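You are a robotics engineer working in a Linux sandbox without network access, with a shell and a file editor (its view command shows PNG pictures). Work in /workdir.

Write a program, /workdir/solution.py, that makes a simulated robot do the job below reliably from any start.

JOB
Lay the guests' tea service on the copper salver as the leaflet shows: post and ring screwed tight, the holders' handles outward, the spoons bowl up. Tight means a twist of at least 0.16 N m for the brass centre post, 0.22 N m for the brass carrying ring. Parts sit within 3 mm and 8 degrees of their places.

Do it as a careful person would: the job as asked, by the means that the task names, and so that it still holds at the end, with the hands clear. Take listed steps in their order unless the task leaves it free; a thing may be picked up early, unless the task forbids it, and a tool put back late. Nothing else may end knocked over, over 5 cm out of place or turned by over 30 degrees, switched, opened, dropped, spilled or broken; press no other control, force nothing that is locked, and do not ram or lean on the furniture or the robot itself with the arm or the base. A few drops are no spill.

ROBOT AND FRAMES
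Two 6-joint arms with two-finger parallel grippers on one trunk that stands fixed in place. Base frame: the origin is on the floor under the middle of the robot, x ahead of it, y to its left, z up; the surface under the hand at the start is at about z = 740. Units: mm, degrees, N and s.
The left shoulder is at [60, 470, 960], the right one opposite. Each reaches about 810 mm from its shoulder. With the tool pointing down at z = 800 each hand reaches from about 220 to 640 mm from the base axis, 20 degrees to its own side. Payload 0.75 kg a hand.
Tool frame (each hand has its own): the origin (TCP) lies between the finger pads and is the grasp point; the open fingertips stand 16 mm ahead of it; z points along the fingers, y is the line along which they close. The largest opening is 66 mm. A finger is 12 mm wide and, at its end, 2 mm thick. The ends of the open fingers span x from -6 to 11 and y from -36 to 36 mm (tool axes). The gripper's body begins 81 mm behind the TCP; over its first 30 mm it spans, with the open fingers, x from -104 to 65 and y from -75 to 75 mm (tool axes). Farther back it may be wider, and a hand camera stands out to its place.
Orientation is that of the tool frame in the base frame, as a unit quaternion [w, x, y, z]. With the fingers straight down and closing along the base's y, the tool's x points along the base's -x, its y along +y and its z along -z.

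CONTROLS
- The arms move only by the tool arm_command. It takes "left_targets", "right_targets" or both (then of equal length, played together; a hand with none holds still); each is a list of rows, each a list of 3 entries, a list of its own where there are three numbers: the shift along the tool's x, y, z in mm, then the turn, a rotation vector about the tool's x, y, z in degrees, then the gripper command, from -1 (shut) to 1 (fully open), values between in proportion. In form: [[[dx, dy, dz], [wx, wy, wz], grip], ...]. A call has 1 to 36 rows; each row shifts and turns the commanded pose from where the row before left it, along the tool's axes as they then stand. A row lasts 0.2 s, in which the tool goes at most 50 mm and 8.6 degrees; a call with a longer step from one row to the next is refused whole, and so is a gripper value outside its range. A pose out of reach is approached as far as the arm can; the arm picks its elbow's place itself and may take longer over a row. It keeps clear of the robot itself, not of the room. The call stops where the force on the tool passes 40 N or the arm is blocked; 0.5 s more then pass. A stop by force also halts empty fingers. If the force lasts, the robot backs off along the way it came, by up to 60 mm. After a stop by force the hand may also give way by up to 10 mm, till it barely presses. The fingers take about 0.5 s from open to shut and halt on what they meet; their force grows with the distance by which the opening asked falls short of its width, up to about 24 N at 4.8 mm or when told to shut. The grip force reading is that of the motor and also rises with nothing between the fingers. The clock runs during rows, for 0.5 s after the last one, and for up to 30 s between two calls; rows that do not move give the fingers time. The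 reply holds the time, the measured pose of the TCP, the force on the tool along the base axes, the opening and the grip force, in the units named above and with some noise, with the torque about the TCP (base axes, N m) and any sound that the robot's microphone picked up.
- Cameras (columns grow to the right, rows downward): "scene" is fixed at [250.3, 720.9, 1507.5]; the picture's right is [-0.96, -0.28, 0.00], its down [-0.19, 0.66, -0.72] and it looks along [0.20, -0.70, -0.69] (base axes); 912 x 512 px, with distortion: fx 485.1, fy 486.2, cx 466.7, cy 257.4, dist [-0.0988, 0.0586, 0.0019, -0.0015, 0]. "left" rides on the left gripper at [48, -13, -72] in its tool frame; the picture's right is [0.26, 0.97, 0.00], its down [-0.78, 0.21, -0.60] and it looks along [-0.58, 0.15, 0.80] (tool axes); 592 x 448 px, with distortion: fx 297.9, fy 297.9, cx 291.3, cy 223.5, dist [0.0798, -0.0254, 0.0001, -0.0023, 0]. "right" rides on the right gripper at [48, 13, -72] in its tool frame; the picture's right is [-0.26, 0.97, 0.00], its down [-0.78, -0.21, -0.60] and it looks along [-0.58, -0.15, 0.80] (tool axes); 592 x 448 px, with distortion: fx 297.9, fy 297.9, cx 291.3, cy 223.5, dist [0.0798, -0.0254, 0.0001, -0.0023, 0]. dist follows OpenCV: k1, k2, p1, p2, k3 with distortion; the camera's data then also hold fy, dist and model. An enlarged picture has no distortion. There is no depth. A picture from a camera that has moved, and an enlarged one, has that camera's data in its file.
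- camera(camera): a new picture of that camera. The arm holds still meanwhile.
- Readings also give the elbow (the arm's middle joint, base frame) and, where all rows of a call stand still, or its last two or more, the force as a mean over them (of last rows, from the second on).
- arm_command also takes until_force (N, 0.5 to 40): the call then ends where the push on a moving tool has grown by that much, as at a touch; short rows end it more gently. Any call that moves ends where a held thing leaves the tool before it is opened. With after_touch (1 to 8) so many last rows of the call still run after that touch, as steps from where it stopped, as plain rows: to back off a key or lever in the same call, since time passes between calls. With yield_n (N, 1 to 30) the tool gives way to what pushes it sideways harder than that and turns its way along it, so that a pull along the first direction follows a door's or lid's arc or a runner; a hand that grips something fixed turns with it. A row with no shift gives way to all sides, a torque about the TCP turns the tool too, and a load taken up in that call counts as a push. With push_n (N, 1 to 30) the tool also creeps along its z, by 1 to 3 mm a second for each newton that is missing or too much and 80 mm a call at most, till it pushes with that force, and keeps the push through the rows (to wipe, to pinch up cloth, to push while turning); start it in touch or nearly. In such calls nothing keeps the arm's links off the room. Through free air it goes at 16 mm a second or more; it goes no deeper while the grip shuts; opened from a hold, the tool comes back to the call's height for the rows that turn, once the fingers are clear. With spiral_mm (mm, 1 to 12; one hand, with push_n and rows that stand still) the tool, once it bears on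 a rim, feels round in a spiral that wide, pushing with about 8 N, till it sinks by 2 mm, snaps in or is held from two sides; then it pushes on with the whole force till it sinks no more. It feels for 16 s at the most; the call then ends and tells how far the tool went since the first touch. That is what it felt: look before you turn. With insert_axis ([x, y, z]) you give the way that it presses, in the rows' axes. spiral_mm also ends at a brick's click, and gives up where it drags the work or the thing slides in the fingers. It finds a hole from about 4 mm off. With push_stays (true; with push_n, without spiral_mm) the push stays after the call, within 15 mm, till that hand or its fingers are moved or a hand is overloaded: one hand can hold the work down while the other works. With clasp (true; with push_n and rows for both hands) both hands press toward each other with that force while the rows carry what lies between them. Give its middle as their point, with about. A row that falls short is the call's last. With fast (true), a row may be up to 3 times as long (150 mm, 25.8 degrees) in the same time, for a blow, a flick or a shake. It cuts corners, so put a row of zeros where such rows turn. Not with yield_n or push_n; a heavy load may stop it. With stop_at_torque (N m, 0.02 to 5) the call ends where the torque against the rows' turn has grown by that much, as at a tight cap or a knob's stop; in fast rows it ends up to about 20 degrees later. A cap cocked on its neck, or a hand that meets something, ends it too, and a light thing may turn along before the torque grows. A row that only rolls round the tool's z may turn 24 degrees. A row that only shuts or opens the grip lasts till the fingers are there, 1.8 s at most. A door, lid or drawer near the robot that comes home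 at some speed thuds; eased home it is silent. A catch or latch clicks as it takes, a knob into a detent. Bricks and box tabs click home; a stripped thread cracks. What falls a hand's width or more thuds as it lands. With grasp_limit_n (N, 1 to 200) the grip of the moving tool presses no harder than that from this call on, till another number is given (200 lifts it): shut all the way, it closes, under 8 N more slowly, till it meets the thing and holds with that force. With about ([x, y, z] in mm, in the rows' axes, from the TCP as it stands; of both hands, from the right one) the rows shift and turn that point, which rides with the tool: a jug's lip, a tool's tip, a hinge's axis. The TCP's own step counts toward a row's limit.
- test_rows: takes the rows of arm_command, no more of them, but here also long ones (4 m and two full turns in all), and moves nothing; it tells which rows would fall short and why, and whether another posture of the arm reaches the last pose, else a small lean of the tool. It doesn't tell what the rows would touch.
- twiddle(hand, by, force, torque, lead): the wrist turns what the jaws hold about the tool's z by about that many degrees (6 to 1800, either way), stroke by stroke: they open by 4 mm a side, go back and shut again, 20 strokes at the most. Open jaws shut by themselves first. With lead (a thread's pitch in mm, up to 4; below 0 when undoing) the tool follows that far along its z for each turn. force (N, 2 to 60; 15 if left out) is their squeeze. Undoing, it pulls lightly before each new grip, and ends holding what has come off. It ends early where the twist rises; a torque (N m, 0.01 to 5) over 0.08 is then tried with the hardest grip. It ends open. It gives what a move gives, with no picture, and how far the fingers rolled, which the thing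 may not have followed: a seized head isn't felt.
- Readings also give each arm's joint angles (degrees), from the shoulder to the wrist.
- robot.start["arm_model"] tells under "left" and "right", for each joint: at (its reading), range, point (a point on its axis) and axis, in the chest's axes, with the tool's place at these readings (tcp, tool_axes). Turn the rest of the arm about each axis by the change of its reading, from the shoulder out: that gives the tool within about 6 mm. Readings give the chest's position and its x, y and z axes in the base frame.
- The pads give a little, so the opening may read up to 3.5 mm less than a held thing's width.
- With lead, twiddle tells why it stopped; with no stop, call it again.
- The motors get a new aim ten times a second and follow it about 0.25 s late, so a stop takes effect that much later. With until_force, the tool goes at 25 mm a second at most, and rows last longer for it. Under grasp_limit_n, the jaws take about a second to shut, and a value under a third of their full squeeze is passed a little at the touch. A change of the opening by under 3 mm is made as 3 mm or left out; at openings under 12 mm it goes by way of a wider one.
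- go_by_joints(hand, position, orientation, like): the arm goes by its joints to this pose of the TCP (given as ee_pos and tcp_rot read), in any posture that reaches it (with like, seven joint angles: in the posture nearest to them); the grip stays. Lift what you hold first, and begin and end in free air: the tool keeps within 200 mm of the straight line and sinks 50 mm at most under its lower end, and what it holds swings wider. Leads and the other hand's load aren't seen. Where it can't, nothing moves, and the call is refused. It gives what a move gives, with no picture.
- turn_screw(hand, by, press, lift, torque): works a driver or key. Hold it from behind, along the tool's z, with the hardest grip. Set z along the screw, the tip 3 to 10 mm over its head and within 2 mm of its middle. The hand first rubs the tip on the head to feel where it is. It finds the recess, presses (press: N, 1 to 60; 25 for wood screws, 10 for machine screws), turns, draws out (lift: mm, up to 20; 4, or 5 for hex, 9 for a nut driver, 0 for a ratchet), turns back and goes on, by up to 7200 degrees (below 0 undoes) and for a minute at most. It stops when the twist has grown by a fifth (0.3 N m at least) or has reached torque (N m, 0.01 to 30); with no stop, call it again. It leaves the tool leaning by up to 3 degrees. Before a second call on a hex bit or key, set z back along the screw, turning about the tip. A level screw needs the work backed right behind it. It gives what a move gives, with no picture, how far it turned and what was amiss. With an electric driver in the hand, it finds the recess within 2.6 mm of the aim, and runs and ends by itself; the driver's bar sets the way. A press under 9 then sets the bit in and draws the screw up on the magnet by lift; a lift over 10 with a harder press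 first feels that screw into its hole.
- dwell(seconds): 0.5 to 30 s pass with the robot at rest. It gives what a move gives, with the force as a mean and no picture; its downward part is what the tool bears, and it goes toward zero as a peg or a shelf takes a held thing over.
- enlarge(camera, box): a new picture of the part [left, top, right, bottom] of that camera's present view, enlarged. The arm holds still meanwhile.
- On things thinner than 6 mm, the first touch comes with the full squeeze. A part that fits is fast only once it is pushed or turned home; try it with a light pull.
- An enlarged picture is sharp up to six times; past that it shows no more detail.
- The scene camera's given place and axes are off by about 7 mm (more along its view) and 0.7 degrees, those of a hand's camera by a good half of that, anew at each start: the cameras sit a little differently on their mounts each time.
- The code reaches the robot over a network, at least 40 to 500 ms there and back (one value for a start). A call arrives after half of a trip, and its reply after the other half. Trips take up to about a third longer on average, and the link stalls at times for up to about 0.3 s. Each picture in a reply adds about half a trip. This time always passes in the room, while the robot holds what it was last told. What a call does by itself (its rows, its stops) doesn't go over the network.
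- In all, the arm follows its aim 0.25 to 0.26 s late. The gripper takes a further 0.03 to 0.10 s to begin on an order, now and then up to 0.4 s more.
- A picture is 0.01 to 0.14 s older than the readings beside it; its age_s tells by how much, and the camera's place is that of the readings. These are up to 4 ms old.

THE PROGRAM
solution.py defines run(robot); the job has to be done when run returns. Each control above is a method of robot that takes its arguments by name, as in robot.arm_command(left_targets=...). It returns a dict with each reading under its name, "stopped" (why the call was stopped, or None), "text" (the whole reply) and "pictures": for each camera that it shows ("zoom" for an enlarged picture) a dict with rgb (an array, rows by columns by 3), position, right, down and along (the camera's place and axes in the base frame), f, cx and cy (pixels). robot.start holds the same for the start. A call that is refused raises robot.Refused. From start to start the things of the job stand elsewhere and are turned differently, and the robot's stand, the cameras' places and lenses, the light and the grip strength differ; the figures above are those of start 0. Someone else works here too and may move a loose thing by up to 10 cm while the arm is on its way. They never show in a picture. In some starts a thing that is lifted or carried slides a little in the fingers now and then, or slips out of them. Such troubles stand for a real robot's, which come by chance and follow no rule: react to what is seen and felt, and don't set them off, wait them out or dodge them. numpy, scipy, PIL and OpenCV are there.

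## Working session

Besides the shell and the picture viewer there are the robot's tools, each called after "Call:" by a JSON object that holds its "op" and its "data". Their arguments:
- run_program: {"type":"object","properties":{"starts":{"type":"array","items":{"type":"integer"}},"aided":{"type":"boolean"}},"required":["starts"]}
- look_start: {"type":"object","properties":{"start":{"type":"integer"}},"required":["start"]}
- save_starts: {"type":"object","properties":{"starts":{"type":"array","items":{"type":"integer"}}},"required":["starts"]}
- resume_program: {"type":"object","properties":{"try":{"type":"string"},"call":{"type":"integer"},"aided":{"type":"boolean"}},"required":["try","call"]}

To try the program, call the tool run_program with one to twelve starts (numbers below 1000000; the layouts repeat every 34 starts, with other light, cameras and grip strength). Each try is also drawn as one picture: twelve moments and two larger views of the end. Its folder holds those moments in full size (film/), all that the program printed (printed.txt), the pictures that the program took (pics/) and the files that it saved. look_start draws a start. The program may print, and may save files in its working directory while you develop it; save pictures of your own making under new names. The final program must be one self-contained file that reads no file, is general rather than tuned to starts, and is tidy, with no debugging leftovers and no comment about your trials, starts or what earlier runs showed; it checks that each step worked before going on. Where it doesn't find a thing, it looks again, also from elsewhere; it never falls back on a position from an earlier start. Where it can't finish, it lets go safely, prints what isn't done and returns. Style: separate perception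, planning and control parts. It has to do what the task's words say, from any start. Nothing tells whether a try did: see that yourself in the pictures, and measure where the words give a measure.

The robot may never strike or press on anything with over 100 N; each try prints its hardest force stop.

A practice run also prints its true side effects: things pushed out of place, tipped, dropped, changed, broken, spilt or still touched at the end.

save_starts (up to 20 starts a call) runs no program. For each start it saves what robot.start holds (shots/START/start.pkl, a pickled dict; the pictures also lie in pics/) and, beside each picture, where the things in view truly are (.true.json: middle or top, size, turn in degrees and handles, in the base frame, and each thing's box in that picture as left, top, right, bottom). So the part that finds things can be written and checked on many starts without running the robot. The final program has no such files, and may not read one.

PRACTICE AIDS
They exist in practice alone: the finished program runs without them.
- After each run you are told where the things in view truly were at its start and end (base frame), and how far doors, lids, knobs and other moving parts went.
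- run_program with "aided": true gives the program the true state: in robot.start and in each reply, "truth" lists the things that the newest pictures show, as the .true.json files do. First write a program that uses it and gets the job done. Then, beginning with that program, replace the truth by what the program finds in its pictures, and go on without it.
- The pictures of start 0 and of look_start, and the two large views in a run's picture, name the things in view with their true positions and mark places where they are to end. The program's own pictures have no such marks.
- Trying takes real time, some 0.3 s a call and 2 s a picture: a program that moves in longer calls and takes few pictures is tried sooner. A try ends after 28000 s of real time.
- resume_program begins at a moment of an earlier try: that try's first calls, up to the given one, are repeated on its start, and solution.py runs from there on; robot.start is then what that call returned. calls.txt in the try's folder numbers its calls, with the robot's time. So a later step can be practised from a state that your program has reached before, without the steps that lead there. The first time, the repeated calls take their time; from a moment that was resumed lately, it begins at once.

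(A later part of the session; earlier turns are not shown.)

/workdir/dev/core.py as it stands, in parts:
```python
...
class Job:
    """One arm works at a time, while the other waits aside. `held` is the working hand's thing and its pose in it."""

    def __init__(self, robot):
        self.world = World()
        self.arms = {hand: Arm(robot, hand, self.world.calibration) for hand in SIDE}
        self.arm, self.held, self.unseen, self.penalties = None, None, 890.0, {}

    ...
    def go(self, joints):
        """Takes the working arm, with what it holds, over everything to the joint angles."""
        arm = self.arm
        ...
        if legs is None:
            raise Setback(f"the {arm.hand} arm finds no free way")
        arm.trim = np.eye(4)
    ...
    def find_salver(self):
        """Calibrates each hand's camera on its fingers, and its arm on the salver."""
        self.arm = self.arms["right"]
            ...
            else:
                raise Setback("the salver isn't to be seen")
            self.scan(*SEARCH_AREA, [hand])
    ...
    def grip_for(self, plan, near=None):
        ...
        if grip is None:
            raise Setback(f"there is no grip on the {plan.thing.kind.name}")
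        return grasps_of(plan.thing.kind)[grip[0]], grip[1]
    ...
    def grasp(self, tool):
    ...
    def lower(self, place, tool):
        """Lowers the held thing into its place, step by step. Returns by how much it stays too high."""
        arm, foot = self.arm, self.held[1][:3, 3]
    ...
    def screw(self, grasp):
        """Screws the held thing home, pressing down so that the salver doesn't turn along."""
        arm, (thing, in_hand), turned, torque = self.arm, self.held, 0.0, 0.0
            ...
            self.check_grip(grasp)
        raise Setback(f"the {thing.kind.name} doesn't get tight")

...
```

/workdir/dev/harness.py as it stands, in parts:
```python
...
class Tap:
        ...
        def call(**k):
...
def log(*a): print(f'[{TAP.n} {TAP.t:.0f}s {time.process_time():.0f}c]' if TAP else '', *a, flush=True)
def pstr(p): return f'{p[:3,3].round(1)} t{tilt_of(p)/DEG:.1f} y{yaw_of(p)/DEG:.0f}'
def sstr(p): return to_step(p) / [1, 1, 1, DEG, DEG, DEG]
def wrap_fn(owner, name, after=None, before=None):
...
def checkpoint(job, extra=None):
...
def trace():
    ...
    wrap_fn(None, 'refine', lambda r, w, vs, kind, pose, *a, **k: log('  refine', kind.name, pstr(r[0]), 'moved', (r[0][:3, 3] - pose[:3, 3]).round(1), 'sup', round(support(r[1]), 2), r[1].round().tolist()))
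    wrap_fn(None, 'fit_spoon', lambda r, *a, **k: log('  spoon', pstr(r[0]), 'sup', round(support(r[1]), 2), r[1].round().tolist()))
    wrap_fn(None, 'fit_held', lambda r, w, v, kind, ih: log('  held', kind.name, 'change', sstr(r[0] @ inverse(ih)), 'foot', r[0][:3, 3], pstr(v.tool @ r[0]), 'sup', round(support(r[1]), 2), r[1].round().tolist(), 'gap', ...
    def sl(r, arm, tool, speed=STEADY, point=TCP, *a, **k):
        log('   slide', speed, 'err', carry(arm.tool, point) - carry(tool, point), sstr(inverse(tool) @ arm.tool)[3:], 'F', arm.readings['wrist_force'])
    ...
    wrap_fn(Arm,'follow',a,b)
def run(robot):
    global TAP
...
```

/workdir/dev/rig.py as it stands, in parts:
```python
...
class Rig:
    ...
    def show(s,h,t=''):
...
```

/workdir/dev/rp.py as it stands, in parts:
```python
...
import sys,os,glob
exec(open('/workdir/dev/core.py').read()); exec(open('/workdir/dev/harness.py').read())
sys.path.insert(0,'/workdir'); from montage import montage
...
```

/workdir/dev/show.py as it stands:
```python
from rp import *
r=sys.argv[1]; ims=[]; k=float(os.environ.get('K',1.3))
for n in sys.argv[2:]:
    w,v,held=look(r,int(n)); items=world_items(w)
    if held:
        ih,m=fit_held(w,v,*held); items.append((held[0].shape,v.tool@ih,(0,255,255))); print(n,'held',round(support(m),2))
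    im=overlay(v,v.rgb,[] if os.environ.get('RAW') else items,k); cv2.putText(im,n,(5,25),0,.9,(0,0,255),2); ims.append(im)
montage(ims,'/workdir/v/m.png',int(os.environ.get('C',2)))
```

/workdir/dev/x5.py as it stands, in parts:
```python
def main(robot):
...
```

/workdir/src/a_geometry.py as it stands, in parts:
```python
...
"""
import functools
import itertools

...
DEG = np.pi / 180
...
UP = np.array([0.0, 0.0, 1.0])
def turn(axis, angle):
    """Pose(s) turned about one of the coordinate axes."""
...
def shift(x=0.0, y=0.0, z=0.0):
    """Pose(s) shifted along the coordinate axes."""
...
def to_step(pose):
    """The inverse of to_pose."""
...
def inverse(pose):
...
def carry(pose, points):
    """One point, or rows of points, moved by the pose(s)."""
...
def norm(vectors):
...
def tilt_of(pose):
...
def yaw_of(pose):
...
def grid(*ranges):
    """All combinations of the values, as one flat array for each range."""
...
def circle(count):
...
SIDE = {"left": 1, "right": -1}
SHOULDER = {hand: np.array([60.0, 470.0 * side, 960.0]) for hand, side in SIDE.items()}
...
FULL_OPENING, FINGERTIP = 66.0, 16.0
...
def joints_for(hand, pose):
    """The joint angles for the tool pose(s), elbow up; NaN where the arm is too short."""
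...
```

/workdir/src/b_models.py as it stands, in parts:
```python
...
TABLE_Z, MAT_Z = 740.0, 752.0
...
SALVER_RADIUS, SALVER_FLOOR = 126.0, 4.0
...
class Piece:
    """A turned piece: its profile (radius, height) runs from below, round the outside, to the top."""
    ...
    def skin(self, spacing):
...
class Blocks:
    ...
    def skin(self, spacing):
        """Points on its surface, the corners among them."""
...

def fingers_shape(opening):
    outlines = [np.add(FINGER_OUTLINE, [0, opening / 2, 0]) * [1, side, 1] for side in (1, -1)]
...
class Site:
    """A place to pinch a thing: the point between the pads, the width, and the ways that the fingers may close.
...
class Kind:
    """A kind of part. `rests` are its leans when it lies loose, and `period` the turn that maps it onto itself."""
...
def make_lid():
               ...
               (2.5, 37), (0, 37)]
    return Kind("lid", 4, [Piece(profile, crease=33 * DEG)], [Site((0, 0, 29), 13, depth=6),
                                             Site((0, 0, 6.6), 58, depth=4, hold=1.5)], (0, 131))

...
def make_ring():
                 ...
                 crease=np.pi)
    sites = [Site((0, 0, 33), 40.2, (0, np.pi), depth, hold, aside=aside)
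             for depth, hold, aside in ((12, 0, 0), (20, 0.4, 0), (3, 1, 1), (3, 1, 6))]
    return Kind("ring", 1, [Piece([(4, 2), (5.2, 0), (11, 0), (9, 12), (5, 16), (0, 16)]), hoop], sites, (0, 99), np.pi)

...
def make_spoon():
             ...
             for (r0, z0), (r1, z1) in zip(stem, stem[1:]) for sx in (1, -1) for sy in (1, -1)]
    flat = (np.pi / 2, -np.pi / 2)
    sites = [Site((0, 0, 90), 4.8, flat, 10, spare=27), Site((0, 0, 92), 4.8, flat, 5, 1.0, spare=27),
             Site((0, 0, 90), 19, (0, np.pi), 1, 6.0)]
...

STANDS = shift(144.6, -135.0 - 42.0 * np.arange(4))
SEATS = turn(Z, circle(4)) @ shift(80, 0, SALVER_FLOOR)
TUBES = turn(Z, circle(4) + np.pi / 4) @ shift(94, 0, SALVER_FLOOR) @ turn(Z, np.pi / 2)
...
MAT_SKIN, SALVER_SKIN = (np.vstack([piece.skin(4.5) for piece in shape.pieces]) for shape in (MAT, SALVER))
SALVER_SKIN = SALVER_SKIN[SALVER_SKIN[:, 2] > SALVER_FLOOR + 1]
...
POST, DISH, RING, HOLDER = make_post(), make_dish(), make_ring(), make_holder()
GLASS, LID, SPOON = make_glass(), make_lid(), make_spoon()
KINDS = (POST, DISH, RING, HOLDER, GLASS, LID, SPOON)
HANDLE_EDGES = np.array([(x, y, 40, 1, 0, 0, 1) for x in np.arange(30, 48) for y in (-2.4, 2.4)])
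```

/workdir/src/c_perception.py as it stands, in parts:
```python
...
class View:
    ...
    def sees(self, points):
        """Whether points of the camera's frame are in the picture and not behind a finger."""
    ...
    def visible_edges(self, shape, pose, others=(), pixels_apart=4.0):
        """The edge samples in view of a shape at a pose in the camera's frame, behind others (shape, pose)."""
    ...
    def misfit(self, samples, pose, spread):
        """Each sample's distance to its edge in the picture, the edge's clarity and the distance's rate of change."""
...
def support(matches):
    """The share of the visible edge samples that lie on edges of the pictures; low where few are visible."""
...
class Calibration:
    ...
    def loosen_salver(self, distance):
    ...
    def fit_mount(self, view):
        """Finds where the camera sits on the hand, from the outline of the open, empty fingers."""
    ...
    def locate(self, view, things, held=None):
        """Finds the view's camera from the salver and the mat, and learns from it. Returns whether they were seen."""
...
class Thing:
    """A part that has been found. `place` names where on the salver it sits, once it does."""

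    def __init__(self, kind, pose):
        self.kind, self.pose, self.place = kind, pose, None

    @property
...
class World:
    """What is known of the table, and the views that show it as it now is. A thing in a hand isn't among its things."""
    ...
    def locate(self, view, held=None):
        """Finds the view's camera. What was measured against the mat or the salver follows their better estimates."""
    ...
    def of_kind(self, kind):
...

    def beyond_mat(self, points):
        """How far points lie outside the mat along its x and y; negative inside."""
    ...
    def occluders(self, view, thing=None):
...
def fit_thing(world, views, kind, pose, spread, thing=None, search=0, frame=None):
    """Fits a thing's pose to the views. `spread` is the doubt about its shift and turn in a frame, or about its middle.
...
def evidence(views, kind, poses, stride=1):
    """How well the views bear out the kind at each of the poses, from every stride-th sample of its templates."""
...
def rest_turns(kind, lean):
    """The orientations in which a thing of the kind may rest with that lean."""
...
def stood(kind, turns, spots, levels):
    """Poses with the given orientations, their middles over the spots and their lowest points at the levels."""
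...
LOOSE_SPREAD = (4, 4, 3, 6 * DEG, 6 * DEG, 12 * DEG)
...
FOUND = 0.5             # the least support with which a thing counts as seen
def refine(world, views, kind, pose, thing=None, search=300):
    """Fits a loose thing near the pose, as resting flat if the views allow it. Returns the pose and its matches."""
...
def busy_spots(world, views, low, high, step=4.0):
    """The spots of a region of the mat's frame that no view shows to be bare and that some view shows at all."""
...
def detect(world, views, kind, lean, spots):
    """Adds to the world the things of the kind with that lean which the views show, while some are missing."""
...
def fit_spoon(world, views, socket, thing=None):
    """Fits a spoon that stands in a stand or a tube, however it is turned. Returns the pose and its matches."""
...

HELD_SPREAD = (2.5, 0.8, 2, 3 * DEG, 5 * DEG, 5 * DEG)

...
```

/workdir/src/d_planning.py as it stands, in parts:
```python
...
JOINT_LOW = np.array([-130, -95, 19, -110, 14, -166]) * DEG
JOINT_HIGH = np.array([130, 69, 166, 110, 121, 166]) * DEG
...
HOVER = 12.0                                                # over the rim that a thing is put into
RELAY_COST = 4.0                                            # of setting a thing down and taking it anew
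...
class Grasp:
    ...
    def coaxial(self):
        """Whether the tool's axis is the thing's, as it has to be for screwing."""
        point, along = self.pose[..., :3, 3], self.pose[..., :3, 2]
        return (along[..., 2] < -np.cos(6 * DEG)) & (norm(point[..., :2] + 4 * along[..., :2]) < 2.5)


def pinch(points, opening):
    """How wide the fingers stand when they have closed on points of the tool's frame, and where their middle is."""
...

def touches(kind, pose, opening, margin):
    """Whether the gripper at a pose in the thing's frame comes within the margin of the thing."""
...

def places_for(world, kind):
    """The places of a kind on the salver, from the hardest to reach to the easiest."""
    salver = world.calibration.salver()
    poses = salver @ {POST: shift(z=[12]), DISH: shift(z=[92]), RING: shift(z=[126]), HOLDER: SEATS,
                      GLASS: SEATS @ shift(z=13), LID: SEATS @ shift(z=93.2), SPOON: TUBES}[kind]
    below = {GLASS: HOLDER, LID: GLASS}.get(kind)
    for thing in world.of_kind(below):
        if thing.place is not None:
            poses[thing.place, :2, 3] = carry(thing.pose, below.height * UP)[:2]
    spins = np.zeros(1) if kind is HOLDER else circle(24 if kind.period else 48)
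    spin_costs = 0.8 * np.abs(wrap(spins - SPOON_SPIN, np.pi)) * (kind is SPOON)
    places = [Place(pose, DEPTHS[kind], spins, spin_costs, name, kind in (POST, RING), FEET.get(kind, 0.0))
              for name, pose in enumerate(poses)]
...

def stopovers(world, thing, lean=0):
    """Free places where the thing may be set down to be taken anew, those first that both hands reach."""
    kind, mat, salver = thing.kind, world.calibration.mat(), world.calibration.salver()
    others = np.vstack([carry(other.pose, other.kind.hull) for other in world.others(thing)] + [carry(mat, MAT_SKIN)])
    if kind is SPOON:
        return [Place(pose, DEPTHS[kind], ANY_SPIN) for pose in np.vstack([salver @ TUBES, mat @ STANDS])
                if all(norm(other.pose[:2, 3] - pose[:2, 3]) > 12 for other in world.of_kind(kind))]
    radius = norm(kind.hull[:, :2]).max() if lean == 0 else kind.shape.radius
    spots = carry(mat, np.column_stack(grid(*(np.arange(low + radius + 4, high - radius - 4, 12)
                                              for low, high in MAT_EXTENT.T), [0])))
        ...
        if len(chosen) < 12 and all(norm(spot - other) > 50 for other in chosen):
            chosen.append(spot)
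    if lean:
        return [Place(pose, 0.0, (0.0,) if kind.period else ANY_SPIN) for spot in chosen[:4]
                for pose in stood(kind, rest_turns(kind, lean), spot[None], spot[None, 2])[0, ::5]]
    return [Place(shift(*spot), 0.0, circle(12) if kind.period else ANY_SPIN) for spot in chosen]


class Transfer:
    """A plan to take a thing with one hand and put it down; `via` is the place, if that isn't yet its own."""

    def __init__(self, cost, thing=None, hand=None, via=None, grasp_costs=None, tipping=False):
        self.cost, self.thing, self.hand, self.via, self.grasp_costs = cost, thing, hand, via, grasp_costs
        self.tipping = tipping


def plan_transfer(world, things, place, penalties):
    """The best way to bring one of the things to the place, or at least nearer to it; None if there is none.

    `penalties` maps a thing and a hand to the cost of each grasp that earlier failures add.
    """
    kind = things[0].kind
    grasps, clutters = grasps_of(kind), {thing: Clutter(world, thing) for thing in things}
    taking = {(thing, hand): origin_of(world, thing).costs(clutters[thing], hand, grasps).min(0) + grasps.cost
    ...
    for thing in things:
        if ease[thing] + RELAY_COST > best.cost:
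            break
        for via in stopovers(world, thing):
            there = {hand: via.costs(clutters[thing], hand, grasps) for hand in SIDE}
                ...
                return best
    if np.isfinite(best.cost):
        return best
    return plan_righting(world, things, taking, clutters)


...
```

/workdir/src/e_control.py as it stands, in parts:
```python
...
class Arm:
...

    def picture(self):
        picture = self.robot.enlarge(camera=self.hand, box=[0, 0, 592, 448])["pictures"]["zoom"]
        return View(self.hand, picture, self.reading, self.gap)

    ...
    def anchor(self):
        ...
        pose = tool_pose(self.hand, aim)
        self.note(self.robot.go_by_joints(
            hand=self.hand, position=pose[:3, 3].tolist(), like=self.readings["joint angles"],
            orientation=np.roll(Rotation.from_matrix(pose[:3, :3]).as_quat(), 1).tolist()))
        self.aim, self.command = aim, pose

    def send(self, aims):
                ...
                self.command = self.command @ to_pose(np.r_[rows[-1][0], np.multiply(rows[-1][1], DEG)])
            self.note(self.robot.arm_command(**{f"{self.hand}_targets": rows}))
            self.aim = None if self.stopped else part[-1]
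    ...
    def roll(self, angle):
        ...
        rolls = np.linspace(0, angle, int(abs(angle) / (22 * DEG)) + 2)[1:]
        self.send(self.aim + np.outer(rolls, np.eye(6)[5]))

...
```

```bash
cd /workdir; python3 - <<'E'
import re
p='src/b_models.py'; s=open(p).read()
s=s.replace('''    sites = [Site((0, 0, 33), 40.2, (0, np.pi), depth, hold, aside=aside)
             for depth, hold, aside in ((12, 0, 0), (20, 0.4, 0), (3, 1, 1), (3, 1, 6))]
''','''    sites = [Site((0, 0, 49.8), 6.6, FLAT, 10, aside=1, spare=24)] + [
        Site((0, 0, 33), 40.2, (0, np.pi), depth, hold, aside=aside)
        for depth, hold, aside in ((12, 0.3, 3.5), (20, 0.7, 3.5), (3, 1.3, 3.5), (3, 1.3, 6))]
''')
s=s.replace('''    flat = (np.pi / 2, -np.pi / 2)
    sites = [Site((0, 0, 90), 4.8, flat, 10, spare=27), Site((0, 0, 92), 4.8, flat, 5, 1.0, spare=27),''','''    sites = [Site((0, 0, 90), 4.8, FLAT, 10, spare=27), Site((0, 0, 92), 4.8, FLAT, 5, 1.0, spare=27),''')
s=s.replace('''STANDS = shift(144.6''','''FLAT = (np.pi / 2, -np.pi / 2)      # the headings that pinch a thing in the x-z plane by its faces
STANDS = shift(144.6''')
s=s.replace('''    return Kind("lid", 4, [Piece(profile, crease=33 * DEG)], [Site((0, 0, 29), 13, depth=6),
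                                             Site((0, 0, 6.6), 58, depth=4, hold=1.5)], (0, 131))''','''    sites = [Site((0, 0, 29), 13, depth=6), Site((0, 0, 6.6), 58, depth=4, hold=1.5)]
    return Kind("lid", 4, [Piece(profile, crease=33 * DEG)], sites, (0, 131))''')
# pinch moves to the models, as perception needs it too
d=open('src/d_planning.py').read()
i=d.index('def pinch('); j=d.index('def touches(')
pinch=d[i:j]; d=d[:i]+d[j:]
s=s.replace('def fingers_shape(opening):',pinch+'def fingers_shape(opening):')
open(p,'w').write(s)

d=d.replace('''        return (along[..., 2] < -np.cos(6 * DEG)) & (norm(point[..., :2] + 4 * along[..., :2]) < 2.5)
''','''        return (along[..., 2] < -np.cos(6 * DEG)) & (norm(point[..., :2] + 4 * along[..., :2]) < 3) & (self.width < 30)
''').replace('''"""Whether the tool's axis is the thing's, as it has to be for screwing."""''','''"""Whether it will do for screwing: the tool's axis is the thing's, and a hoop isn't held edge to edge."""''')
d=d.replace('''def places_for(world, kind):
    """The places of a kind on the salver, from the hardest to reach to the easiest."""
    salver = world.calibration.salver()
    poses = salver @ {POST: shift(z=[12]), DISH: shift(z=[92]), RING: shift(z=[126]), HOLDER: SEATS,
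                      GLASS: SEATS @ shift(z=13), LID: SEATS @ shift(z=93.2), SPOON: TUBES}[kind]
    below = {GLASS: HOLDER, LID: GLASS}.get(kind)
    for thing in world.of_kind(below):
        if thing.place is not None:
            poses[thing.place, :2, 3] = carry(thing.pose, below.height * UP)[:2]
''','''def places_for(world, kind):
    """The places of a kind on the salver, from the hardest to reach to the easiest.

    A thing that goes into another one is aimed halfway between its true place and the other's mouth.
    """
    poses, below = world.calibration.salver() @ LAYOUT[kind], {GLASS: HOLDER, LID: GLASS}.get(kind)
    for thing in world.of_kind(below):
        if thing.place is not None:
            poses[thing.place, :2, 3] = (poses[thing.place, :2, 3] + carry(thing.pose, below.height * UP)[:2]) / 2
''')
d=d.replace("name, kind in (POST, RING), FEET","name, kind in TIGHT, FEET")
d=d.replace('''        if ease[thing] + RELAY_COST > best.cost:
            break
''','''        if ease[thing] + RELAY_COST > best.cost or thing.place is not None:
            break
''').replace('''    if np.isfinite(best.cost):
        return best
    return plan_righting(world, things, taking, clutters)
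''','''    if np.isfinite(best.cost):
        return best
    return plan_righting(world, things, taking, clutters) if things[0].place is None else None
''')
d=d.replace('''def stopovers(world, thing, lean=0):
    """Free places where the thing may be set down to be taken anew, those first that both hands reach."""
    kind, mat, salver = thing.kind, world.calibration.mat(), world.calibration.salver()
    others = np.vstack([carry(other.pose, other.kind.hull) for other in world.others(thing)] + [carry(mat, MAT_SKIN)])
    if kind is SPOON:
        return [Place(pose, DEPTHS[kind], ANY_SPIN) for pose in np.vstack([salver @ TUBES, mat @ STANDS])
                if all(norm(other.pose[:2, 3] - pose[:2, 3]) > 12 for other in world.of_kind(kind))]
    radius = norm(kind.hull[:, :2]).max() if lean == 0 else kind.shape.radius
    spots =''','''def free_spots(world, thing, radius):
    """Spots on the mat with so much room about them, apart from the thing; those first that both hands reach."""
    mat, salver = world.calibration.mat(), world.calibration.salver()
    others = np.vstack([carry(other.pose, other.kind.hull) for other in world.others(thing)] + [carry(mat, MAT_SKIN)])
    spots =''').replace('''            chosen.append(spot)
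    if lean:
        return [Place(pose, 0.0, (0.0,) if kind.period else ANY_SPIN) for spot in chosen[:4]
                for pose in stood(kind, rest_turns(kind, lean), spot[None], spot[None, 2])[0, ::5]]
    return [Place(shift(*spot), 0.0, circle(12) if kind.period else ANY_SPIN) for spot in chosen]
''','''            chosen.append(spot)
    return np.reshape(chosen, (-1, 3))


def stopovers(world, thing, lean=0):
    """Free places where the thing may be set down with that lean, to be taken anew."""
    kind = thing.kind
    if lean:
        spots = free_spots(world, thing, kind.shape.radius)[:4]
        return [Place(pose, 0.0, (0.0,) if kind.period else ANY_SPIN)
                for pose in stood(kind, rest_turns(kind, lean)[::5], spots, spots[:, 2]).reshape(-1, 4, 4)]
    if kind is SPOON:
        return [Place(pose, DEPTHS[kind], ANY_SPIN) for pose in world.empty_sockets()]
    return [Place(shift(*spot), 0.0, circle(12) if kind.period else ANY_SPIN)
            for spot in free_spots(world, thing, norm(kind.hull[:, :2]).max())]


def last_resorts(world, thing, pose):
    """Free places where a thing may be left with the lean that it has at the pose."""
    spots, turns = free_spots(world, thing, thing.kind.shape.radius), turn(Z, circle(8)) @ shift(*-pose[:3, 3]) @ pose
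    return [Place(pose) for pose in stood(thing.kind, turns, spots, spots[:, 2]).reshape(-1, 4, 4)]
''')
open('src/d_planning.py','w').write(d)

s=open(p).read()
s=s.replace('''KINDS = (POST, DISH, RING, HOLDER, GLASS, LID, SPOON)
''','''# The leaflet: where the things of each kind go in the salver's frame, in the order of its steps.
LAYOUT = {POST: shift(z=[12]), DISH: shift(z=[92]), RING: shift(z=[126]), HOLDER: SEATS, GLASS: SEATS @ shift(z=13),
          LID: SEATS @ shift(z=93.2), SPOON: TUBES}
KINDS = tuple(LAYOUT)
TIGHT = {POST: 0.16, RING: 0.22}        # N m
THREAD_DEPTH = 5.0                      # from where a thread takes hold to where it is home
''')
open(p,'w').write(s)

p='src/c_perception.py'; s=open(p).read()
s=s.replace('''    """A part that has been found. `place` names where on the salver it sits, once it does."""

    def __init__(self, kind, pose):
        self.kind, self.pose, self.place = kind, pose, None
''','''    """A part that has been found. `place` numbers where on the salver it sits, once it does."""

    def __init__(self, kind, pose):
        self.kind, self.pose, self.place, self.tight = kind, pose, None, False
''')
s=s.replace('''    def beyond_mat(self, points):''','''    def missing(self):
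        return [kind for kind in KINDS if len(self.of_kind(kind)) < kind.count]

    def at_place(self, kind, place):
        return next((thing for thing in self.of_kind(kind) if thing.place == place), None)

    def empty_sockets(self):
        """The poses of the salver's tubes and of the stands that have no spoon in them."""
        return [pose for pose in np.vstack([self.calibration.salver() @ TUBES, self.calibration.mat() @ STANDS])
                if all(norm(spoon.pose[:2, 3] - pose[:2, 3]) > 12 or tilt_of(spoon.pose) > 20 * DEG
                       for spoon in self.of_kind(SPOON))]

    def place_of(self, thing, slack=1.0):
        """The number of the place on the salver that the thing's pose fits, or None; `slack` scales the tolerances."""
        for place, pose in enumerate(self.calibration.salver() @ LAYOUT[thing.kind]):
            local = inverse(pose) @ thing.pose
            x, y, z = carry(local, thing.kind.height / 2 * UP) - thing.kind.height / 2 * UP
            rise = THREAD_DEPTH if thing.kind in TIGHT and not thing.tight else 0
            angle = np.hypot(tilt_of(local), yaw_of(local) * (thing.kind is HOLDER))
            if np.hypot(x, y) < 2.4 * slack and -4 * slack < z < 3.2 * slack + rise and angle < 6.5 * DEG * slack:
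                return place
        return None

    def beyond_mat(self, points):''')
s=s[:s.index('HELD_SPREAD =')]+'''def fit_seated(world, views, kind, pose, thing=None):
    """Fits a thing that stands near the pose, in or on another one. Returns its pose and the matches."""
    if kind is SPOON:
        return fit_spoon(world, views, shift(*pose[:3, 3]), thing)
    if kind.period:
        spun = pose @ turn(Z, np.linspace(-0.5, 0.5, 72) * kind.period)
        pose = spun[evidence(views, kind, spun).argmax()]
    return fit_thing(world, views, kind, pose, (2, 2, 3, 3 * DEG, 3 * DEG, 6 * DEG), thing, 300)


def measure(world, views, thing):
    """Corrects the pose of a known thing from the views. Returns whether they show it there."""
    if thing.place is not None or thing.kind is SPOON and tilt_of(thing.pose) < 20 * DEG:
        pose, matches = fit_seated(world, views, thing.kind, thing.pose, thing)
    else:
        pose, matches = refine(world, views, thing.kind, thing.pose, thing)
    if support(matches) > FOUND:
        thing.pose = pose
    return support(matches) > FOUND


def vanished(world, view):
    """The known things of which the view should show a good part, and that aren't there."""
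    gone = []
    for thing in world.things:
        pose = inverse(view.camera) @ thing.pose
        if norm(pose[:3, 3]) < 330 and view.sees(carry(pose, thing.kind.skin[::10])).mean() > 0.6:
            samples = view.visible_edges(thing.kind.shape, pose, world.occluders(view, thing))
            if samples[:, 6].sum() > 60:
                distance, clarity, _ = view.misfit(samples, pose, 2.0)
                if samples[:, 6] @ (clarity * (np.abs(distance) < 2)) < FOUND * samples[:, 6].sum():
                    fitted = fit_thing(world, [view], thing.kind, thing.pose, LOOSE_SPREAD, thing, 300)
                    gone += [thing] * int(support(fitted[1]) < 0.7 * FOUND)
    return gone


USUAL_RESTS = ((HOLDER, 0), (DISH, 0), (LID, 0), (GLASS, 0), (POST, 0), (RING, 0), (RING, 99), (GLASS, 86))


def recognise(world, low, high, anyhow):
    """Adds the missing things that the world's views show in a region of the mat's frame.

    With `anyhow`, they may also be on the salver, or lie in a way that only a fall brings about.
    """
    seats = [(SPOON, socket) for socket in world.empty_sockets()]
    seats += [(kind, pose) for kind in KINDS[:-1] if anyhow
              for place, pose in enumerate(world.calibration.salver() @ LAYOUT[kind]) if not world.at_place(kind, place)]
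    for kind, seat in seats:
        if kind in world.missing():
            pose, matches = fit_seated(world, world.views, kind, seat)
            if support(matches) > FOUND:
                world.things.append(Thing(kind, pose))
                world.things[-1].place = world.place_of(world.things[-1])
    spots = busy_spots(world, world.views, low, high)
    spots = spots[anyhow | (norm(spots[:, :2] - world.calibration.salver()[:2, 3]) > SALVER_RADIUS + 8)]
    unusual = tuple((kind, lean) for kind in KINDS for lean in kind.rests if (kind, lean) not in USUAL_RESTS + ((SPOON, 0),))
    for kind, lean in USUAL_RESTS + unusual * anyhow:
        detect(world, world.views, kind, lean, spots)


HELD_SPREAD = (2.5, 0.8, 2, 3 * DEG, 5 * DEG, 5 * DEG)


def fit_held(world, view, kind, in_hand):
    """The pose in the tool's frame of a thing between the fingers, near the given one; None if it isn't seen there."""
    for looseness, search in ((1, 300), (2.2, 3000), (5, 10000)):
        pose, matches = fit_thing(world, [view], kind, view.tool @ in_hand, looseness * np.array(HELD_SPREAD),
                                  search=search, frame=view.tool)
        width, middle = pinch(carry(inverse(view.tool) @ pose, kind.fine_skin), view.opening + 8)
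        if support(matches) > 0.42 + 0.03 * looseness and abs(width - view.opening) < 5 and abs(middle) < 3:
            return inverse(view.tool) @ pose
    return None
'''
open(p,'w').write(s)

p='src/e_control.py'; s=open(p).read()
s=s.replace('''    def picture(self):
        picture = self.robot.enlarge(camera=self.hand, box=[0, 0, 592, 448])["pictures"]["zoom"]
''','''    def call(self, control, **arguments):
        try:
            return getattr(self.robot, control)(**arguments)
        except self.robot.Refused as refusal:
            self.aim = None
            raise Setback(f"the {self.hand} arm refused: {refusal}") from refusal

    def picture(self):
        picture = self.call("enlarge", camera=self.hand, box=[0, 0, 592, 448])["pictures"]["zoom"]
''').replace('''        self.note(self.robot.go_by_joints(
            hand=self.hand, position=pose[:3, 3].tolist(), like=self.readings["joint angles"],
            orientation=np.roll(Rotation.from_matrix(pose[:3, :3]).as_quat(), 1).tolist()))
''','''        self.note(self.call("go_by_joints", hand=self.hand, position=pose[:3, 3].tolist(), like=self.readings["joint angles"],
                            orientation=np.roll(Rotation.from_matrix(pose[:3, :3]).as_quat(), 1).tolist()))
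''').replace('''self.note(self.robot.arm_command(**{f"{self.hand}_targets": rows}))''','''self.note(self.call("arm_command", **{f"{self.hand}_targets": rows}))''')
s=s.replace('''        self.send(self.aim + np.outer(rolls, np.eye(6)[5]))''','''        self.send(self.aim_for(self.reading) + np.outer(rolls, np.eye(6)[5]))''')
open(p,'w').write(s)
E
cat > src/f_job.py <<'E'


# ======================================================================================================================
# The job
# ======================================================================================================================

SEARCH_AREA = np.array([[-200.0, -445.0], [262.0, 485.0]])      # in the mat's frame
TORQUE_MARGIN = 0.18        # N m over what is asked, as the reading includes the wrist's friction
MOST_TURNS = 9 * 2 * np.pi  # twice what a thread takes
PRESS = 2.5                 # how far the aim passes a thing's seat as it is set down
MOST_TRIES = 10             # for each place


def alike(one, other, distance, angle):
    step = to_step(inverse(one) @ other)
    return norm(step[:3]) < distance and norm(step[3:]) < angle


def pointing_down(hand, x, y, z):
    return joints_for(hand, shift(x, y, z) @ turn(Y, np.pi))


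class Job:
    """One arm works at a time, while the other waits aside.

    `held` is the thing in the working hand and `grasp` the way it is held, or is about to be. `traces` are the spots
    where things were lost that haven't been looked for yet.
    """

    def __init__(self, robot):
        self.world = World()
        self.arms = {hand: Arm(robot, hand, self.world.calibration) for hand in SIDE}
        self.arm, self.held, self.grasp = self.arms["right"], None, None
        self.traces, self.penalties = [], {}

    @property
    def in_hand(self):
        return inverse(self.grasp.pose)

    # Moving

    def clutter(self):
        """What the arm has to keep clear of; a missing thing may stand anywhere."""
        missing = [kind for kind in KINDS if len(self.world.of_kind(kind)) + bool(self.held and self.held.kind is kind) < kind.count]
        return Clutter(self.world, unseen=max([MAT_Z + kind.height for kind in missing], default=0.0))

    def reach(self, tool):
        return joints_for(self.arm.hand, within_reach(self.arm.hand, tool)[0])

    def go(self, joints):
        """Takes the working arm, with what it holds, over everything to the joint angles."""
        arm = self.arm
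        load = carry(self.in_hand, self.held.kind.skin) if self.held else np.zeros((0, 3))
        legs = plan_route(self.clutter(), arm.hand, arm.joints, joints, max(arm.gap, arm.opening), load)
        if legs is None:
            raise Setback(f"the {arm.hand} arm finds no free way")
        arm.trim = np.eye(4)
        for leg, speed in zip(legs, (BRISK, BRISK, STEADY)):
            if np.ptp(leg, axis=0).max() > 0.3 * DEG:
                arm.follow(leg, speed)

    def park(self):
        self.go(pointing_down(self.arm.hand, 300, 600 * SIDE[self.arm.hand], 1060))

    def use(self, hand):
        if self.arm is not self.arms[hand]:
            self.park()
            self.arm = self.arms[hand]

    # Looking

    def look(self):
        """A view from where the hand stands, which also tells where the hand and the salver truly are."""
        view = self.arm.picture()
        for doubt in (0, 8, 30):
            self.world.calibration.loosen_salver(doubt)
            if (self.world.locate(view, self.held and (self.held.kind, self.in_hand))
                    or view.sees(carry(inverse(view.camera) @ self.world.calibration.salver(), SALVER_SKIN[::20])).mean() < 0.25):
                break
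        self.arm.agree_with(view)
        return view

    def find_salver(self):
        """Calibrates each hand's camera on its fingers, and its arm on the salver."""
        for hand, lanes in (("left", (170, 280, 60, 220)), ("right", (-60, 30, -150, -10))):
            self.use(hand)
            mounted, views = False, 0
            for i, lane in enumerate(2 * lanes):
                self.go(pointing_down(hand, 260 + 50 * (i // 4), lane, 1010))
                view = self.arm.picture()
                mounted = mounted or self.world.calibration.fit_mount(view)
                if mounted and self.world.locate(view):
                    self.world.views.append(view)
                    views += 1
                if views == 2:
                    break
            else:
                raise Setback("the salver isn't to be seen")
            self.scan(*SEARCH_AREA, 1.4, [hand])

    def scan(self, low, high, looks, hands=None):
        """Takes views of a region of the mat's frame, till they show each spot about so many times."""
        x, y = grid(*np.linspace(low, high, 32).T)
        for hand in hands or sorted(SIDE, key=lambda hand: hand != self.arm.hand):
            for _ in range(8):
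                spots = carry(self.world.calibration.mat(), np.column_stack([x, y, 0 * x]))
                needs = np.clip(looks + 0 * x - sum(coverage(view.hand, view.camera, spots) for view in self.world.views), 0, 1)
                needs *= (spots[:, 1] * SIDE[hand] > 30 * SIDE[hand] - 20) * (spots[:, 0] > 180)
                needs *= np.where(self.world.beyond_mat(spots).max(1) < 30, 1, 0.5)
                if needs.sum() < 0.03 * len(spots):
                    break
                joints, gain = plan_look(self.clutter(), hand, self.arms[hand].joints, spots, needs, self.world.views)
                if gain < 0.015 * len(spots):
                    break
                self.use(hand)
                self.arm.opening = FULL_OPENING
                self.go(joints)
                self.world.views.append(self.look())

    def search(self):
        """Looks for what is missing: about the spots where it was lost, then everywhere, more and more closely."""
        spots = [carry(inverse(self.world.calibration.mat()), trace)[:2] for trace in self.traces]
        stages = [(spot - reach, spot + reach, looks, True) for reach, looks in ((80, 1.4), (150, 2.2)) for spot in spots]
        stages += [(*SEARCH_AREA, looks, bool(spots) or looks > 3) for looks in (1.4, 2.6, 3.8)]
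        for low, high, looks, anyhow in stages:
            if self.world.missing():
                self.scan(low, high, looks)
                recognise(self.world, low, high, anyhow)
        self.traces = []

    def lose(self, things):
        """Strikes off things that aren't where they were thought to be."""
        for thing in things:
            self.world.things.remove(thing)
            self.traces.append(thing.middle)
        if things:
            self.world.views.clear()
            raise Setback(f"the {things[0].kind.name} isn't where it was")

    def sight(self, thing):
        """Looks at a thing from where the hand stands, corrects its pose, and checks its neighbours."""
        view = self.look()
        self.lose(vanished(self.world, view) if measure(self.world, [view], thing) else [thing])

    def measure_held(self):
        """Looks how the thing sits in the hand."""
        in_hand = fit_held(self.world, self.look(), self.held.kind, self.in_hand) if self.arm.gap > 1 else None
        if in_hand is not None:
            self.grasp = self.grasp.shifted_to(inverse(in_hand))
        elif not max(self.grasp.width - 5, 1) < self.arm.gap < self.grasp.width + 2:
            raise Setback(f"the {self.held.kind.name} isn't between the fingers")

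    # Handling

    def grip_for(self, plan, near=None):
        """Chooses the grasp for a plan, and returns the tool's pose for it."""
        penalty = self.penalties.get((plan.thing, plan.hand), 0)
        grip = plan_grip(self.world, plan, penalty, near)
        if grip is None:
            raise Setback(f"there is no grip on the {plan.thing.kind.name}")
        plan.grasp = grasps_of(plan.thing.kind)[grip[0]]
        return grip[1]

    def approach(self, plan):
        """Brings the open fingers to just before the plan's thing, looking at it on the way; returns the tool's goal."""
        self.use(plan.hand)
        arm, thing = self.arm, plan.thing
        tool = self.grip_for(plan)
        for _ in range(3):
            arm.opening = max(plan.grasp.opening, 40)
            self.go(self.reach(tool @ shift(z=-plan.grasp.back)))
            self.sight(thing)
            tool = self.grip_for(plan, tool)
            if alike(arm.tool, tool @ shift(z=-plan.grasp.back), 14, 14 * DEG):
                break
        else:
            raise Setback(f"the hand doesn't come to rest before the {thing.kind.name}")
        self.grasp, arm.opening = plan.grasp, plan.grasp.opening
        arm.slide(tool @ shift(z=8 - self.grasp.back))
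        arm.slide(tool @ shift(z=-self.grasp.depth - 4))
        level = self.grasp.pose[2, 3] * UP
        before = carry(thing.pose, level)
        self.sight(thing)
        tool = shift(*carry(thing.pose, level) - before) @ tool
        arm.settle(tool @ shift(z=-self.grasp.depth - 4), tolerances=(1, 4, 1.5))
        return tool

    def close_on(self, thing, tool):
        """Takes hold of the thing with the tool at a pose."""
        arm = self.arm
        arm.slide(tool, SLOW)
        arm.settle(tool)
        arm.set_opening(0)
        miss = inverse(tool) @ arm.tool
        miss[1, 3] = 0
        self.held, self.grasp = thing, self.grasp.shifted_to(self.grasp.pose @ miss)
        self.world.things.remove(thing)
        self.world.views.clear()
        if not max(self.grasp.width - 5.5, 1) < arm.gap < self.grasp.width + 3:
            self.let_go()
            raise Setback(f"the fingers didn't close on the {thing.kind.name}")

    def bring(self, places):
        """Carries the held thing to hover over the first of the places that it can go in; returns that and the pose."""
        arm, tool = self.arm, None
        for _ in range(6):
            self.measure_held()
            release = plan_release(self.clutter(), arm.hand, self.grasp, places(), tool)
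            if release is None:
                raise Setback(f"there is no way to put the {self.held.kind.name} down")
            place, pose = release
            tool, foot = pose @ self.grasp.pose, self.in_hand[:3, 3]
            hover = within_reach(arm.hand, shift(z=place.depth + HOVER) @ tool, foot)[0]
            if alike(arm.tool, hover, 7, 4 * DEG):
                return place, pose
            if alike(arm.tool, hover, 18, 15 * DEG):
                arm.slide(hover, point=foot)
            else:
                self.go(self.reach(hover))
        raise Setback(f"the {self.held.kind.name} doesn't come to rest over its place")

    def lower(self, place, pose):
        """Lowers the held thing into its place, step by step. Returns by how much it stays too high."""
        arm, foot, tool = self.arm, self.in_hand[:3, 3], pose @ self.grasp.pose

        def height():
            return carry(arm.tool, foot)[2] - pose[2, 3]

        entry = shift(z=max(place.depth - 1, 0)) @ tool
        poised = arm.way_along(entry[None], foot)[0]
        poised[1] -= 8 / norm((carry(entry, foot) - SHOULDER[arm.hand])[:2])
        arm.follow(poised, SLOW)
        goal = max(place.depth - 6, -PRESS)
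        arm.dip(entry, foot, max(place.depth - 1, 0) - goal)
        stalls = 0
        while stalls < 2 and (goal > -PRESS or height() > 1.5):
            stalls = stalls + 1 if height() > goal + 3.5 else 0
            goal = max(goal if stalls else height() - 10, -PRESS)
            arm.slide(shift(z=goal) @ tool, SLOW, foot, 2 * DEG, pressing=True)
        return height()

    def put(self, places):
        """Sets the held thing into the first of the places that it can go in, feeling about if it catches on the rim."""
        for nudge in ((0, 0), (0, 0), (1.3, 0), (0, 1.3), (-1.3, 0), (0, -1.3)):
            place, pose = self.bring(places)
            height = self.lower(place, shift(*nudge) @ pose)
            self.world.calibration.loosen_salver(1.5)
            if height < 3 + THREAD_DEPTH * place.threaded:
                self.held.place = place.name
                return
            self.arm.slide(shift(z=place.depth + HOVER - height) @ self.arm.tool)
        raise Setback(f"the {self.held.kind.name} doesn't go in")

    def screw(self):
        """Screws the held thing home, pressing down so that the salver doesn't turn along."""
        arm, thing, turned, torques = self.arm, self.held, 0.0, [0.0, 0.0]
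        while min(torques[-2:]) < TIGHT[thing.kind] + TORQUE_MARGIN:
            if turned > MOST_TURNS:
                raise Setback(f"the {thing.kind.name} doesn't get tight")
            if arm.reading[5] > JOINT_HIGH[5] - 8 * DEG:
                self.regrip()
            step = min(JOINT_HIGH[5] - arm.reading[5], (5 if torques[-1] > 0.17 else 22) * DEG)
            torques.append(arm.twist(carry(arm.tool, self.in_hand[:3, 3]), step, 4.0))
            turned += step
        thing.tight = True

    def regrip(self):
        """Lets go of a thing on its thread, winds the wrist back and takes hold again."""
        arm, thing = self.arm, self.held
        self.let_go(FULL_OPENING - 10)
        arm.roll(-(thing.kind.period or arm.reading[5] - JOINT_LOW[5]))
        self.world.calibration.loosen_salver(1.5)
        self.sight(thing)
        seat = shift(*self.world.calibration.salver()[:2, 3], thing.pose[2, 3])
        spins = yaw_of(thing.pose) + (np.array([0, np.pi]) if thing.kind.period else circle(360))
        grasps = grasps_of(thing.kind)
        self.grasp = grasps[np.argmax(np.where(grasps.coaxial, tilt_of(grasps.pose), 0))]
        tools = seat @ turn(Z, spins) @ self.grasp.pose
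        self.close_on(thing, tools[norm(to_step(inverse(arm.tool) @ tools)[:, 3:]).argmin()])

    def let_go(self, opening=None):
        """Opens the fingers on the held thing, which is then thought to be where it was."""
        arm, thing = self.arm, self.held
        arm.relax()
        thing.pose, self.held = arm.tool @ self.in_hand, None
        self.world.things.append(thing)
        arm.set_opening(opening or self.grasp.opening)

    def withdraw(self):
        """Draws the open fingers back from a thing."""
        grasp, self.grasp = self.grasp, None
        self.arm.slide(self.arm.tool @ shift(z=-grasp.back))
        self.arm.set_opening(max(grasp.opening, 40))

    def fill(self, kind, name):
        """One move towards having a thing of the kind sit in the place of that name, and tight if it has a thread."""
        def own_place():
            return next(place for place in places_for(self.world, kind) if place.name == name)

        def places():
            first = plan.via or own_place()
            if plan.tipping:
                first.allow_tipping()
            return [first] + stopovers(self.world, thing)

        seated = self.world.at_place(kind, name)
        things = [seated] if seated else [thing for thing in self.world.of_kind(kind) if thing.place is None]
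        plan = plan_transfer(self.world, things, own_place(), self.penalties) if things else None
        if plan is None:
            self.penalties.clear()
            raise Setback(f"there is no {kind.name} to be had")
        thing, depth = plan.thing, origin_of(self.world, plan.thing).depth
        try:
            self.close_on(thing, self.approach(plan))
            if not seated:
                self.arm.slide(shift(z=depth + HOVER) @ self.arm.tool)
                self.put(places)
            if kind in TIGHT and thing.place is not None:
                self.screw()
            self.let_go()
            self.withdraw()
            self.sight(thing)
        except Setback:
            self.penalties[thing, plan.hand] = self.penalties.get((thing, plan.hand), 0) + plan.misgivings()
            raise
        thing.place = self.world.place_of(thing, 1 if kind in (HOLDER, GLASS, LID, SPOON) else 1.8)

    def recover(self):
        """Frees the working hand after a setback: what it still holds is set down, and it draws back."""
        arm, thing = self.arm, self.held
        if thing and arm.gap <= 1:
            self.traces.append(carry(arm.tool @ self.in_hand, thing.kind.shape.centre))
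            self.held = None
        elif thing:
            if thing.place is None:
                self.put(lambda: stopovers(self.world, thing) + last_resorts(self.world, thing, arm.tool @ self.in_hand))
            self.let_go()
        if self.grasp:
            self.withdraw()

    def inspect(self):
        """Looks the laid salver over from several sides; what is out of place is then due again."""
        self.world.views.clear()
        centre = carry(inverse(self.world.calibration.mat()), self.world.calibration.salver()[:3, 3])[:2]
        self.scan(centre - 100, centre + 100, 2.2)
        for thing in self.world.things:
            if measure(self.world, self.world.views, thing):
                thing.place = self.world.place_of(thing, 1.25 if thing.kind in (HOLDER, GLASS, LID, SPOON) else 2.5)

    def due(self):
        """The kinds and the names of the places that are still to be done, in the leaflet's order."""
        sitting = {(thing.kind, thing.place) for thing in self.world.things if thing.tight or thing.kind not in TIGHT}
        return [(kind, place.name) for kind in KINDS for place in places_for(self.world, kind) if (kind, place.name) not in sitting]

    def lay(self):
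        """Works through the leaflet, and starts a step anew where it goes wrong."""
        tries, inspected = collections.Counter(), False
        while self.due() or not inspected:
            step = (self.due() or [None])[0]
            tries[step] += 1
            if tries[step] > MOST_TRIES:
                return
            try:
                self.recover()
                if self.traces or step and len(self.world.of_kind(step[0])) < step[0].count:
                    self.search()
                if step is None:
                    self.inspect()
                elif step in self.due():
                    self.fill(*step)
                inspected = step is None
            except Setback as setback:
                print(f"Setback: {setback}.")

    def finish(self):
        """Leaves the hands empty and clear."""
        for _ in range(3):
            try:
                self.recover()
                self.park()
                return
            except Setback as setback:
                print(f"Setback: {setback}.")


def run(robot):
    job = Job(robot)
    try:
        job.find_salver()
        job.lay()
    except Setback as setback:
        print(f"Giving up: {setback}.")
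    job.finish()
    undone = collections.Counter(kind.name for kind, _ in job.due())
    print("Not done: " + ", ".join(f"{count} x {name}" for name, count in undone.items()) if undone else "The service is laid.")
E
python3 - <<'E'
p='/workdir/src/a_geometry.py'; s=open(p).read()
s=s.replace('import functools\n','import collections\nimport functools\n'); open(p,'w').write(s)
p='/workdir/src/d_planning.py'; s=open(p).read()
s=s.replace('''        self.tipping = tipping

''','''        self.tipping, self.grasp = tipping, None

    def misgivings(self):
        """The costs that a failure with the chosen grasp adds to all grasps, most to those like it."""
        if self.grasp is None:
            return 1.0
        steps = to_step(inverse(self.grasp.pose) @ grasps_of(self.thing.kind).pose)
        return 0.3 + 1.2 * np.exp(-norm(steps[:, :3]) / 15 - norm(steps[:, 3:]) / (25 * DEG))

''',1); open(p,'w').write(s)

p='/workdir/dev/harness.py'; s=open(p).read()
i=s.index("    wrap_fn(None, 'fit_held'"); j=s.index("    def sl(r")
s=s[:i]+'''    last = {}
    wrap_fn(None, 'fit_thing', lambda r, *a, **k: last.update(m=r[1], p=r[0]))
    wrap_fn(None, 'fit_held', lambda r, w, v, kind, ih: log('  held', kind.name, *(('change', sstr(r @ inverse(ih)).round(1), 'foot', r[:3, 3].round(1), pstr(v.tool @ r)) if r is not None else ('NOT SEEN',)), 'sup', round(support(last['m']), 2), last['m'].round().tolist(), 'gap', v.opening))
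    wrap_fn(None, 'fit_seated', lambda r, w, vs, kind, pose, *a, **k: log('  seated', kind.name, pstr(r[0]), 'moved', (r[0][:3, 3] - pose[:3, 3]).round(1), 'sup', round(support(r[1]), 2), r[1].round().tolist()))
    wrap_fn(None, 'vanished', lambda r, *a: r and log('  VANISHED', [(t.kind.name, pstr(t.pose)) for t in r]))
    wrap_fn(None, 'recognise', lambda r, w, lo, hi, a: log('RECOGNISE', lo, hi, a, len(w.views), 'views; missing', [k.name for k in w.missing()], *([f'\\n    T {t.kind.name} {t.middle.round()} t{tilt_of(t.pose)/DEG:.0f} {t.place}' for t in w.things if not hasattr(t, 'told') and not setattr(t, 'told', 1)])))
    def po(r, w, t, *a):
        l = min(inverse(w.calibration.salver() @ LAYOUT[t.kind]) @ t.pose, key=lambda p: norm(p[:3, 3])); h = t.kind.height / 2 * UP
        log('PLACE', t.kind.name, r, 'off', (carry(l, h) - h).round(1), f'tilt {tilt_of(l)/DEG:.1f} yaw {yaw_of(l)/DEG:.0f}')
    wrap_fn(World, 'place_of', po)
    wrap_fn(Job, 'fill', None, lambda job, kind, name: (checkpoint(job), log('FILL', kind.name, name)))
    wrap_fn(Setback, '__init__', lambda r, s, m: log('SETBACK', m))
'''+s[j:]
s=s.replace("    wrap_fn(None, 'fit_spoon', lambda r, *a, **k: log('  spoon', pstr(r[0]), 'sup', round(support(r[1]), 2), r[1].round().tolist()))\n","")
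s=s.replace("def run(robot):","true_run = run\ndef resume(robot, path):\n    job, _ = load(path, robot)\n    job.lay(); job.finish(); log('DUE', [(k.name, n) for k, n in job.due()])\ndef main(robot): true_run(robot)\ndef run(robot):")
open(p,'w').write(s)
s=open('/workdir/dev/show.py').read().replace("ih,m=fit_held(w,v,*held); items.append((held[0].shape,v.tool@ih,(0,255,255))); print(n,'held',round(support(m),2))","ih=fit_held(w,v,*held); items.append((held[0].shape,v.tool@(held[1] if ih is None else ih),(0,0,255) if ih is None else (0,255,255)))")
open('/workdir/dev/show.py','w').write(s)
E
cat dev/rp.py; cat dev/t3.py; python3 build.py dev
```

```text
# replay helpers: from rp import *
import sys,os,glob
exec(open('/workdir/dev/core.py').read()); exec(open('/workdir/dev/harness.py').read())
sys.path.insert(0,'/workdir'); from montage import montage
def rundir(r):
    if isinstance(r,str) and '_' in r: return '/workdir/runs/'+r
    return glob.glob(f'/workdir/runs/{int(r):03d}_*')[0]
def look(r,n,locate=True):
    d=rundir(r); cal,things,held,hand,joints,opening,f,c=load(f'{d}/look_{n}.pkl')
    rgb=cv2.imread(f'{d}/look_{n}.png')[...,::-1]; v=View(hand,dict(rgb=rgb,f=f,cx=c[0],cy=c[1]),joints,opening); v.rgb=rgb; v.call=n
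    w=World(); w.calibration,w.things=cal,things
    if locate: v.ok=w.locate(v,held)
    return w,v,held
def looks(r): return sorted(int(f.split('_')[-1][:-4]) for f in glob.glob(rundir(r)+'/look_*.pkl'))
def crop(im,v,p,half,k):
    u=(v.project(carry(inverse(v.camera),p))*k).astype(int); x0=int(np.clip(u[0]-half,0,max(0,im.shape[1]-2*half))); y0=int(np.clip(u[1]-half,0,max(0,im.shape[0]-2*half))); return im[y0:y0+2*half,x0:x0+2*half]
# offline planning feasibility from truth layouts
from dbg import *
import os; os.chdir('/workdir'); from lay import truth
def world_of(i,ringlie=None):
    T=truth(i); w=World(); c=[t for t in T if 'salver' in t['name']][0]['centre']; w.calibration.state[32:34]=c[:2]; M=w.calibration.mat(); rng=np.random.default_rng(i)
    for t in T:
        n=t['name'].split()[-1]; k={'holder':HOLDER,'glass':GLASS,'lid':LID,'dish':DISH}.get(n)
        if k is None: continue
        yaw=t['yaw']*DEG; R=turn(Z,yaw)
        if t['tilt']>60: R=turn(Z,yaw+np.pi/2*(1 if i%2 else -1))@turn(X,t['tilt']*DEG)
        elif t['tilt']>3:
            d=carry(inverse(M),np.array(t['centre'],float)); out=np.array([-1.,0,0]) if d[0]<-135 else np.array([0,np.sign(d[1]),0])
            R=turned_about(np.zeros(3),np.cross(UP,out)*t['tilt']*DEG)@R
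        P=shift(*(np.array(t['centre'])-carry(R,k.shape.centre)))@R
        w.things.append(Thing(k,P))
    w.things+=[Thing(LID,M@shift(139,-318)) for _ in range(4-len(w.of_kind(LID)))]
    w.things+=[Thing(SPOON,s@turn(Z,np.pi/2)) for s in M@STANDS]+[Thing(POST,M@shift(73,-205))]
    if i%2: R=stood(RING,turn(Z,[rng.uniform(0,6.3)])@turn(X,99*DEG),carry(M,[[-4,-190.,0]]),np.array([MAT_Z]))[0,0]
    else: R=M@shift(-4,-205)@turn(Z,rng.uniform(0,3))
    w.things.append(Thing(RING,R)); return w
if __name__=='__main__':
  for k in KINDS: t=time.time(); print(k.name,len(grasps_of(k).width),round(time.time()-t,1),end='; ')
  print()
  for i in map(int,sys.argv[1:]):
    w=world_of(i); o=f'{i} {w.calibration.state[32:34]}: '; t0=time.time()
    for k in KINDS:
        o+=' |'+k.name[:3]
        for n in [p.name for p in places_for(w,k)]:
            for att in range(4):
                pl=[p for p in places_for(w,k) if p.name==n][0]
                P=plan_transfer(w,[t for t in w.of_kind(k) if t.place is None],pl,{})
                if P is None: o+=f' {n}:NONE'; break
                gi,tool=plan_grip(w,P,0); g=grasps_of(k)[gi]; cl=Clutter(w,P.thing)
                r=plan_release(cl,P.hand,g,[P.via or pl]); P.thing.pose=r[1]
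                a=joints_for(P.hand,within_reach(P.hand,shift(z=50)@tool)[0]); b=joints_for(P.hand,within_reach(P.hand,shift(z=r[0].depth+HOVER)@r[1]@g.pose)[0])
                rt=plan_route(cl,P.hand,a,b,g.width,carry(inverse(g.pose),k.skin))
                o+=f" {n}{P.hand[0].upper()}{'~' if P.via else ''}{P.cost:.1f}(w{g.width:.0f},{180-tilt_of(g.pose)/DEG:.0f}°)"+('' if rt else 'NOROUTE')
                if P.via is None: P.thing.place=n; break
    print(o,round(time.time()-t0),'s',flush=True)
```

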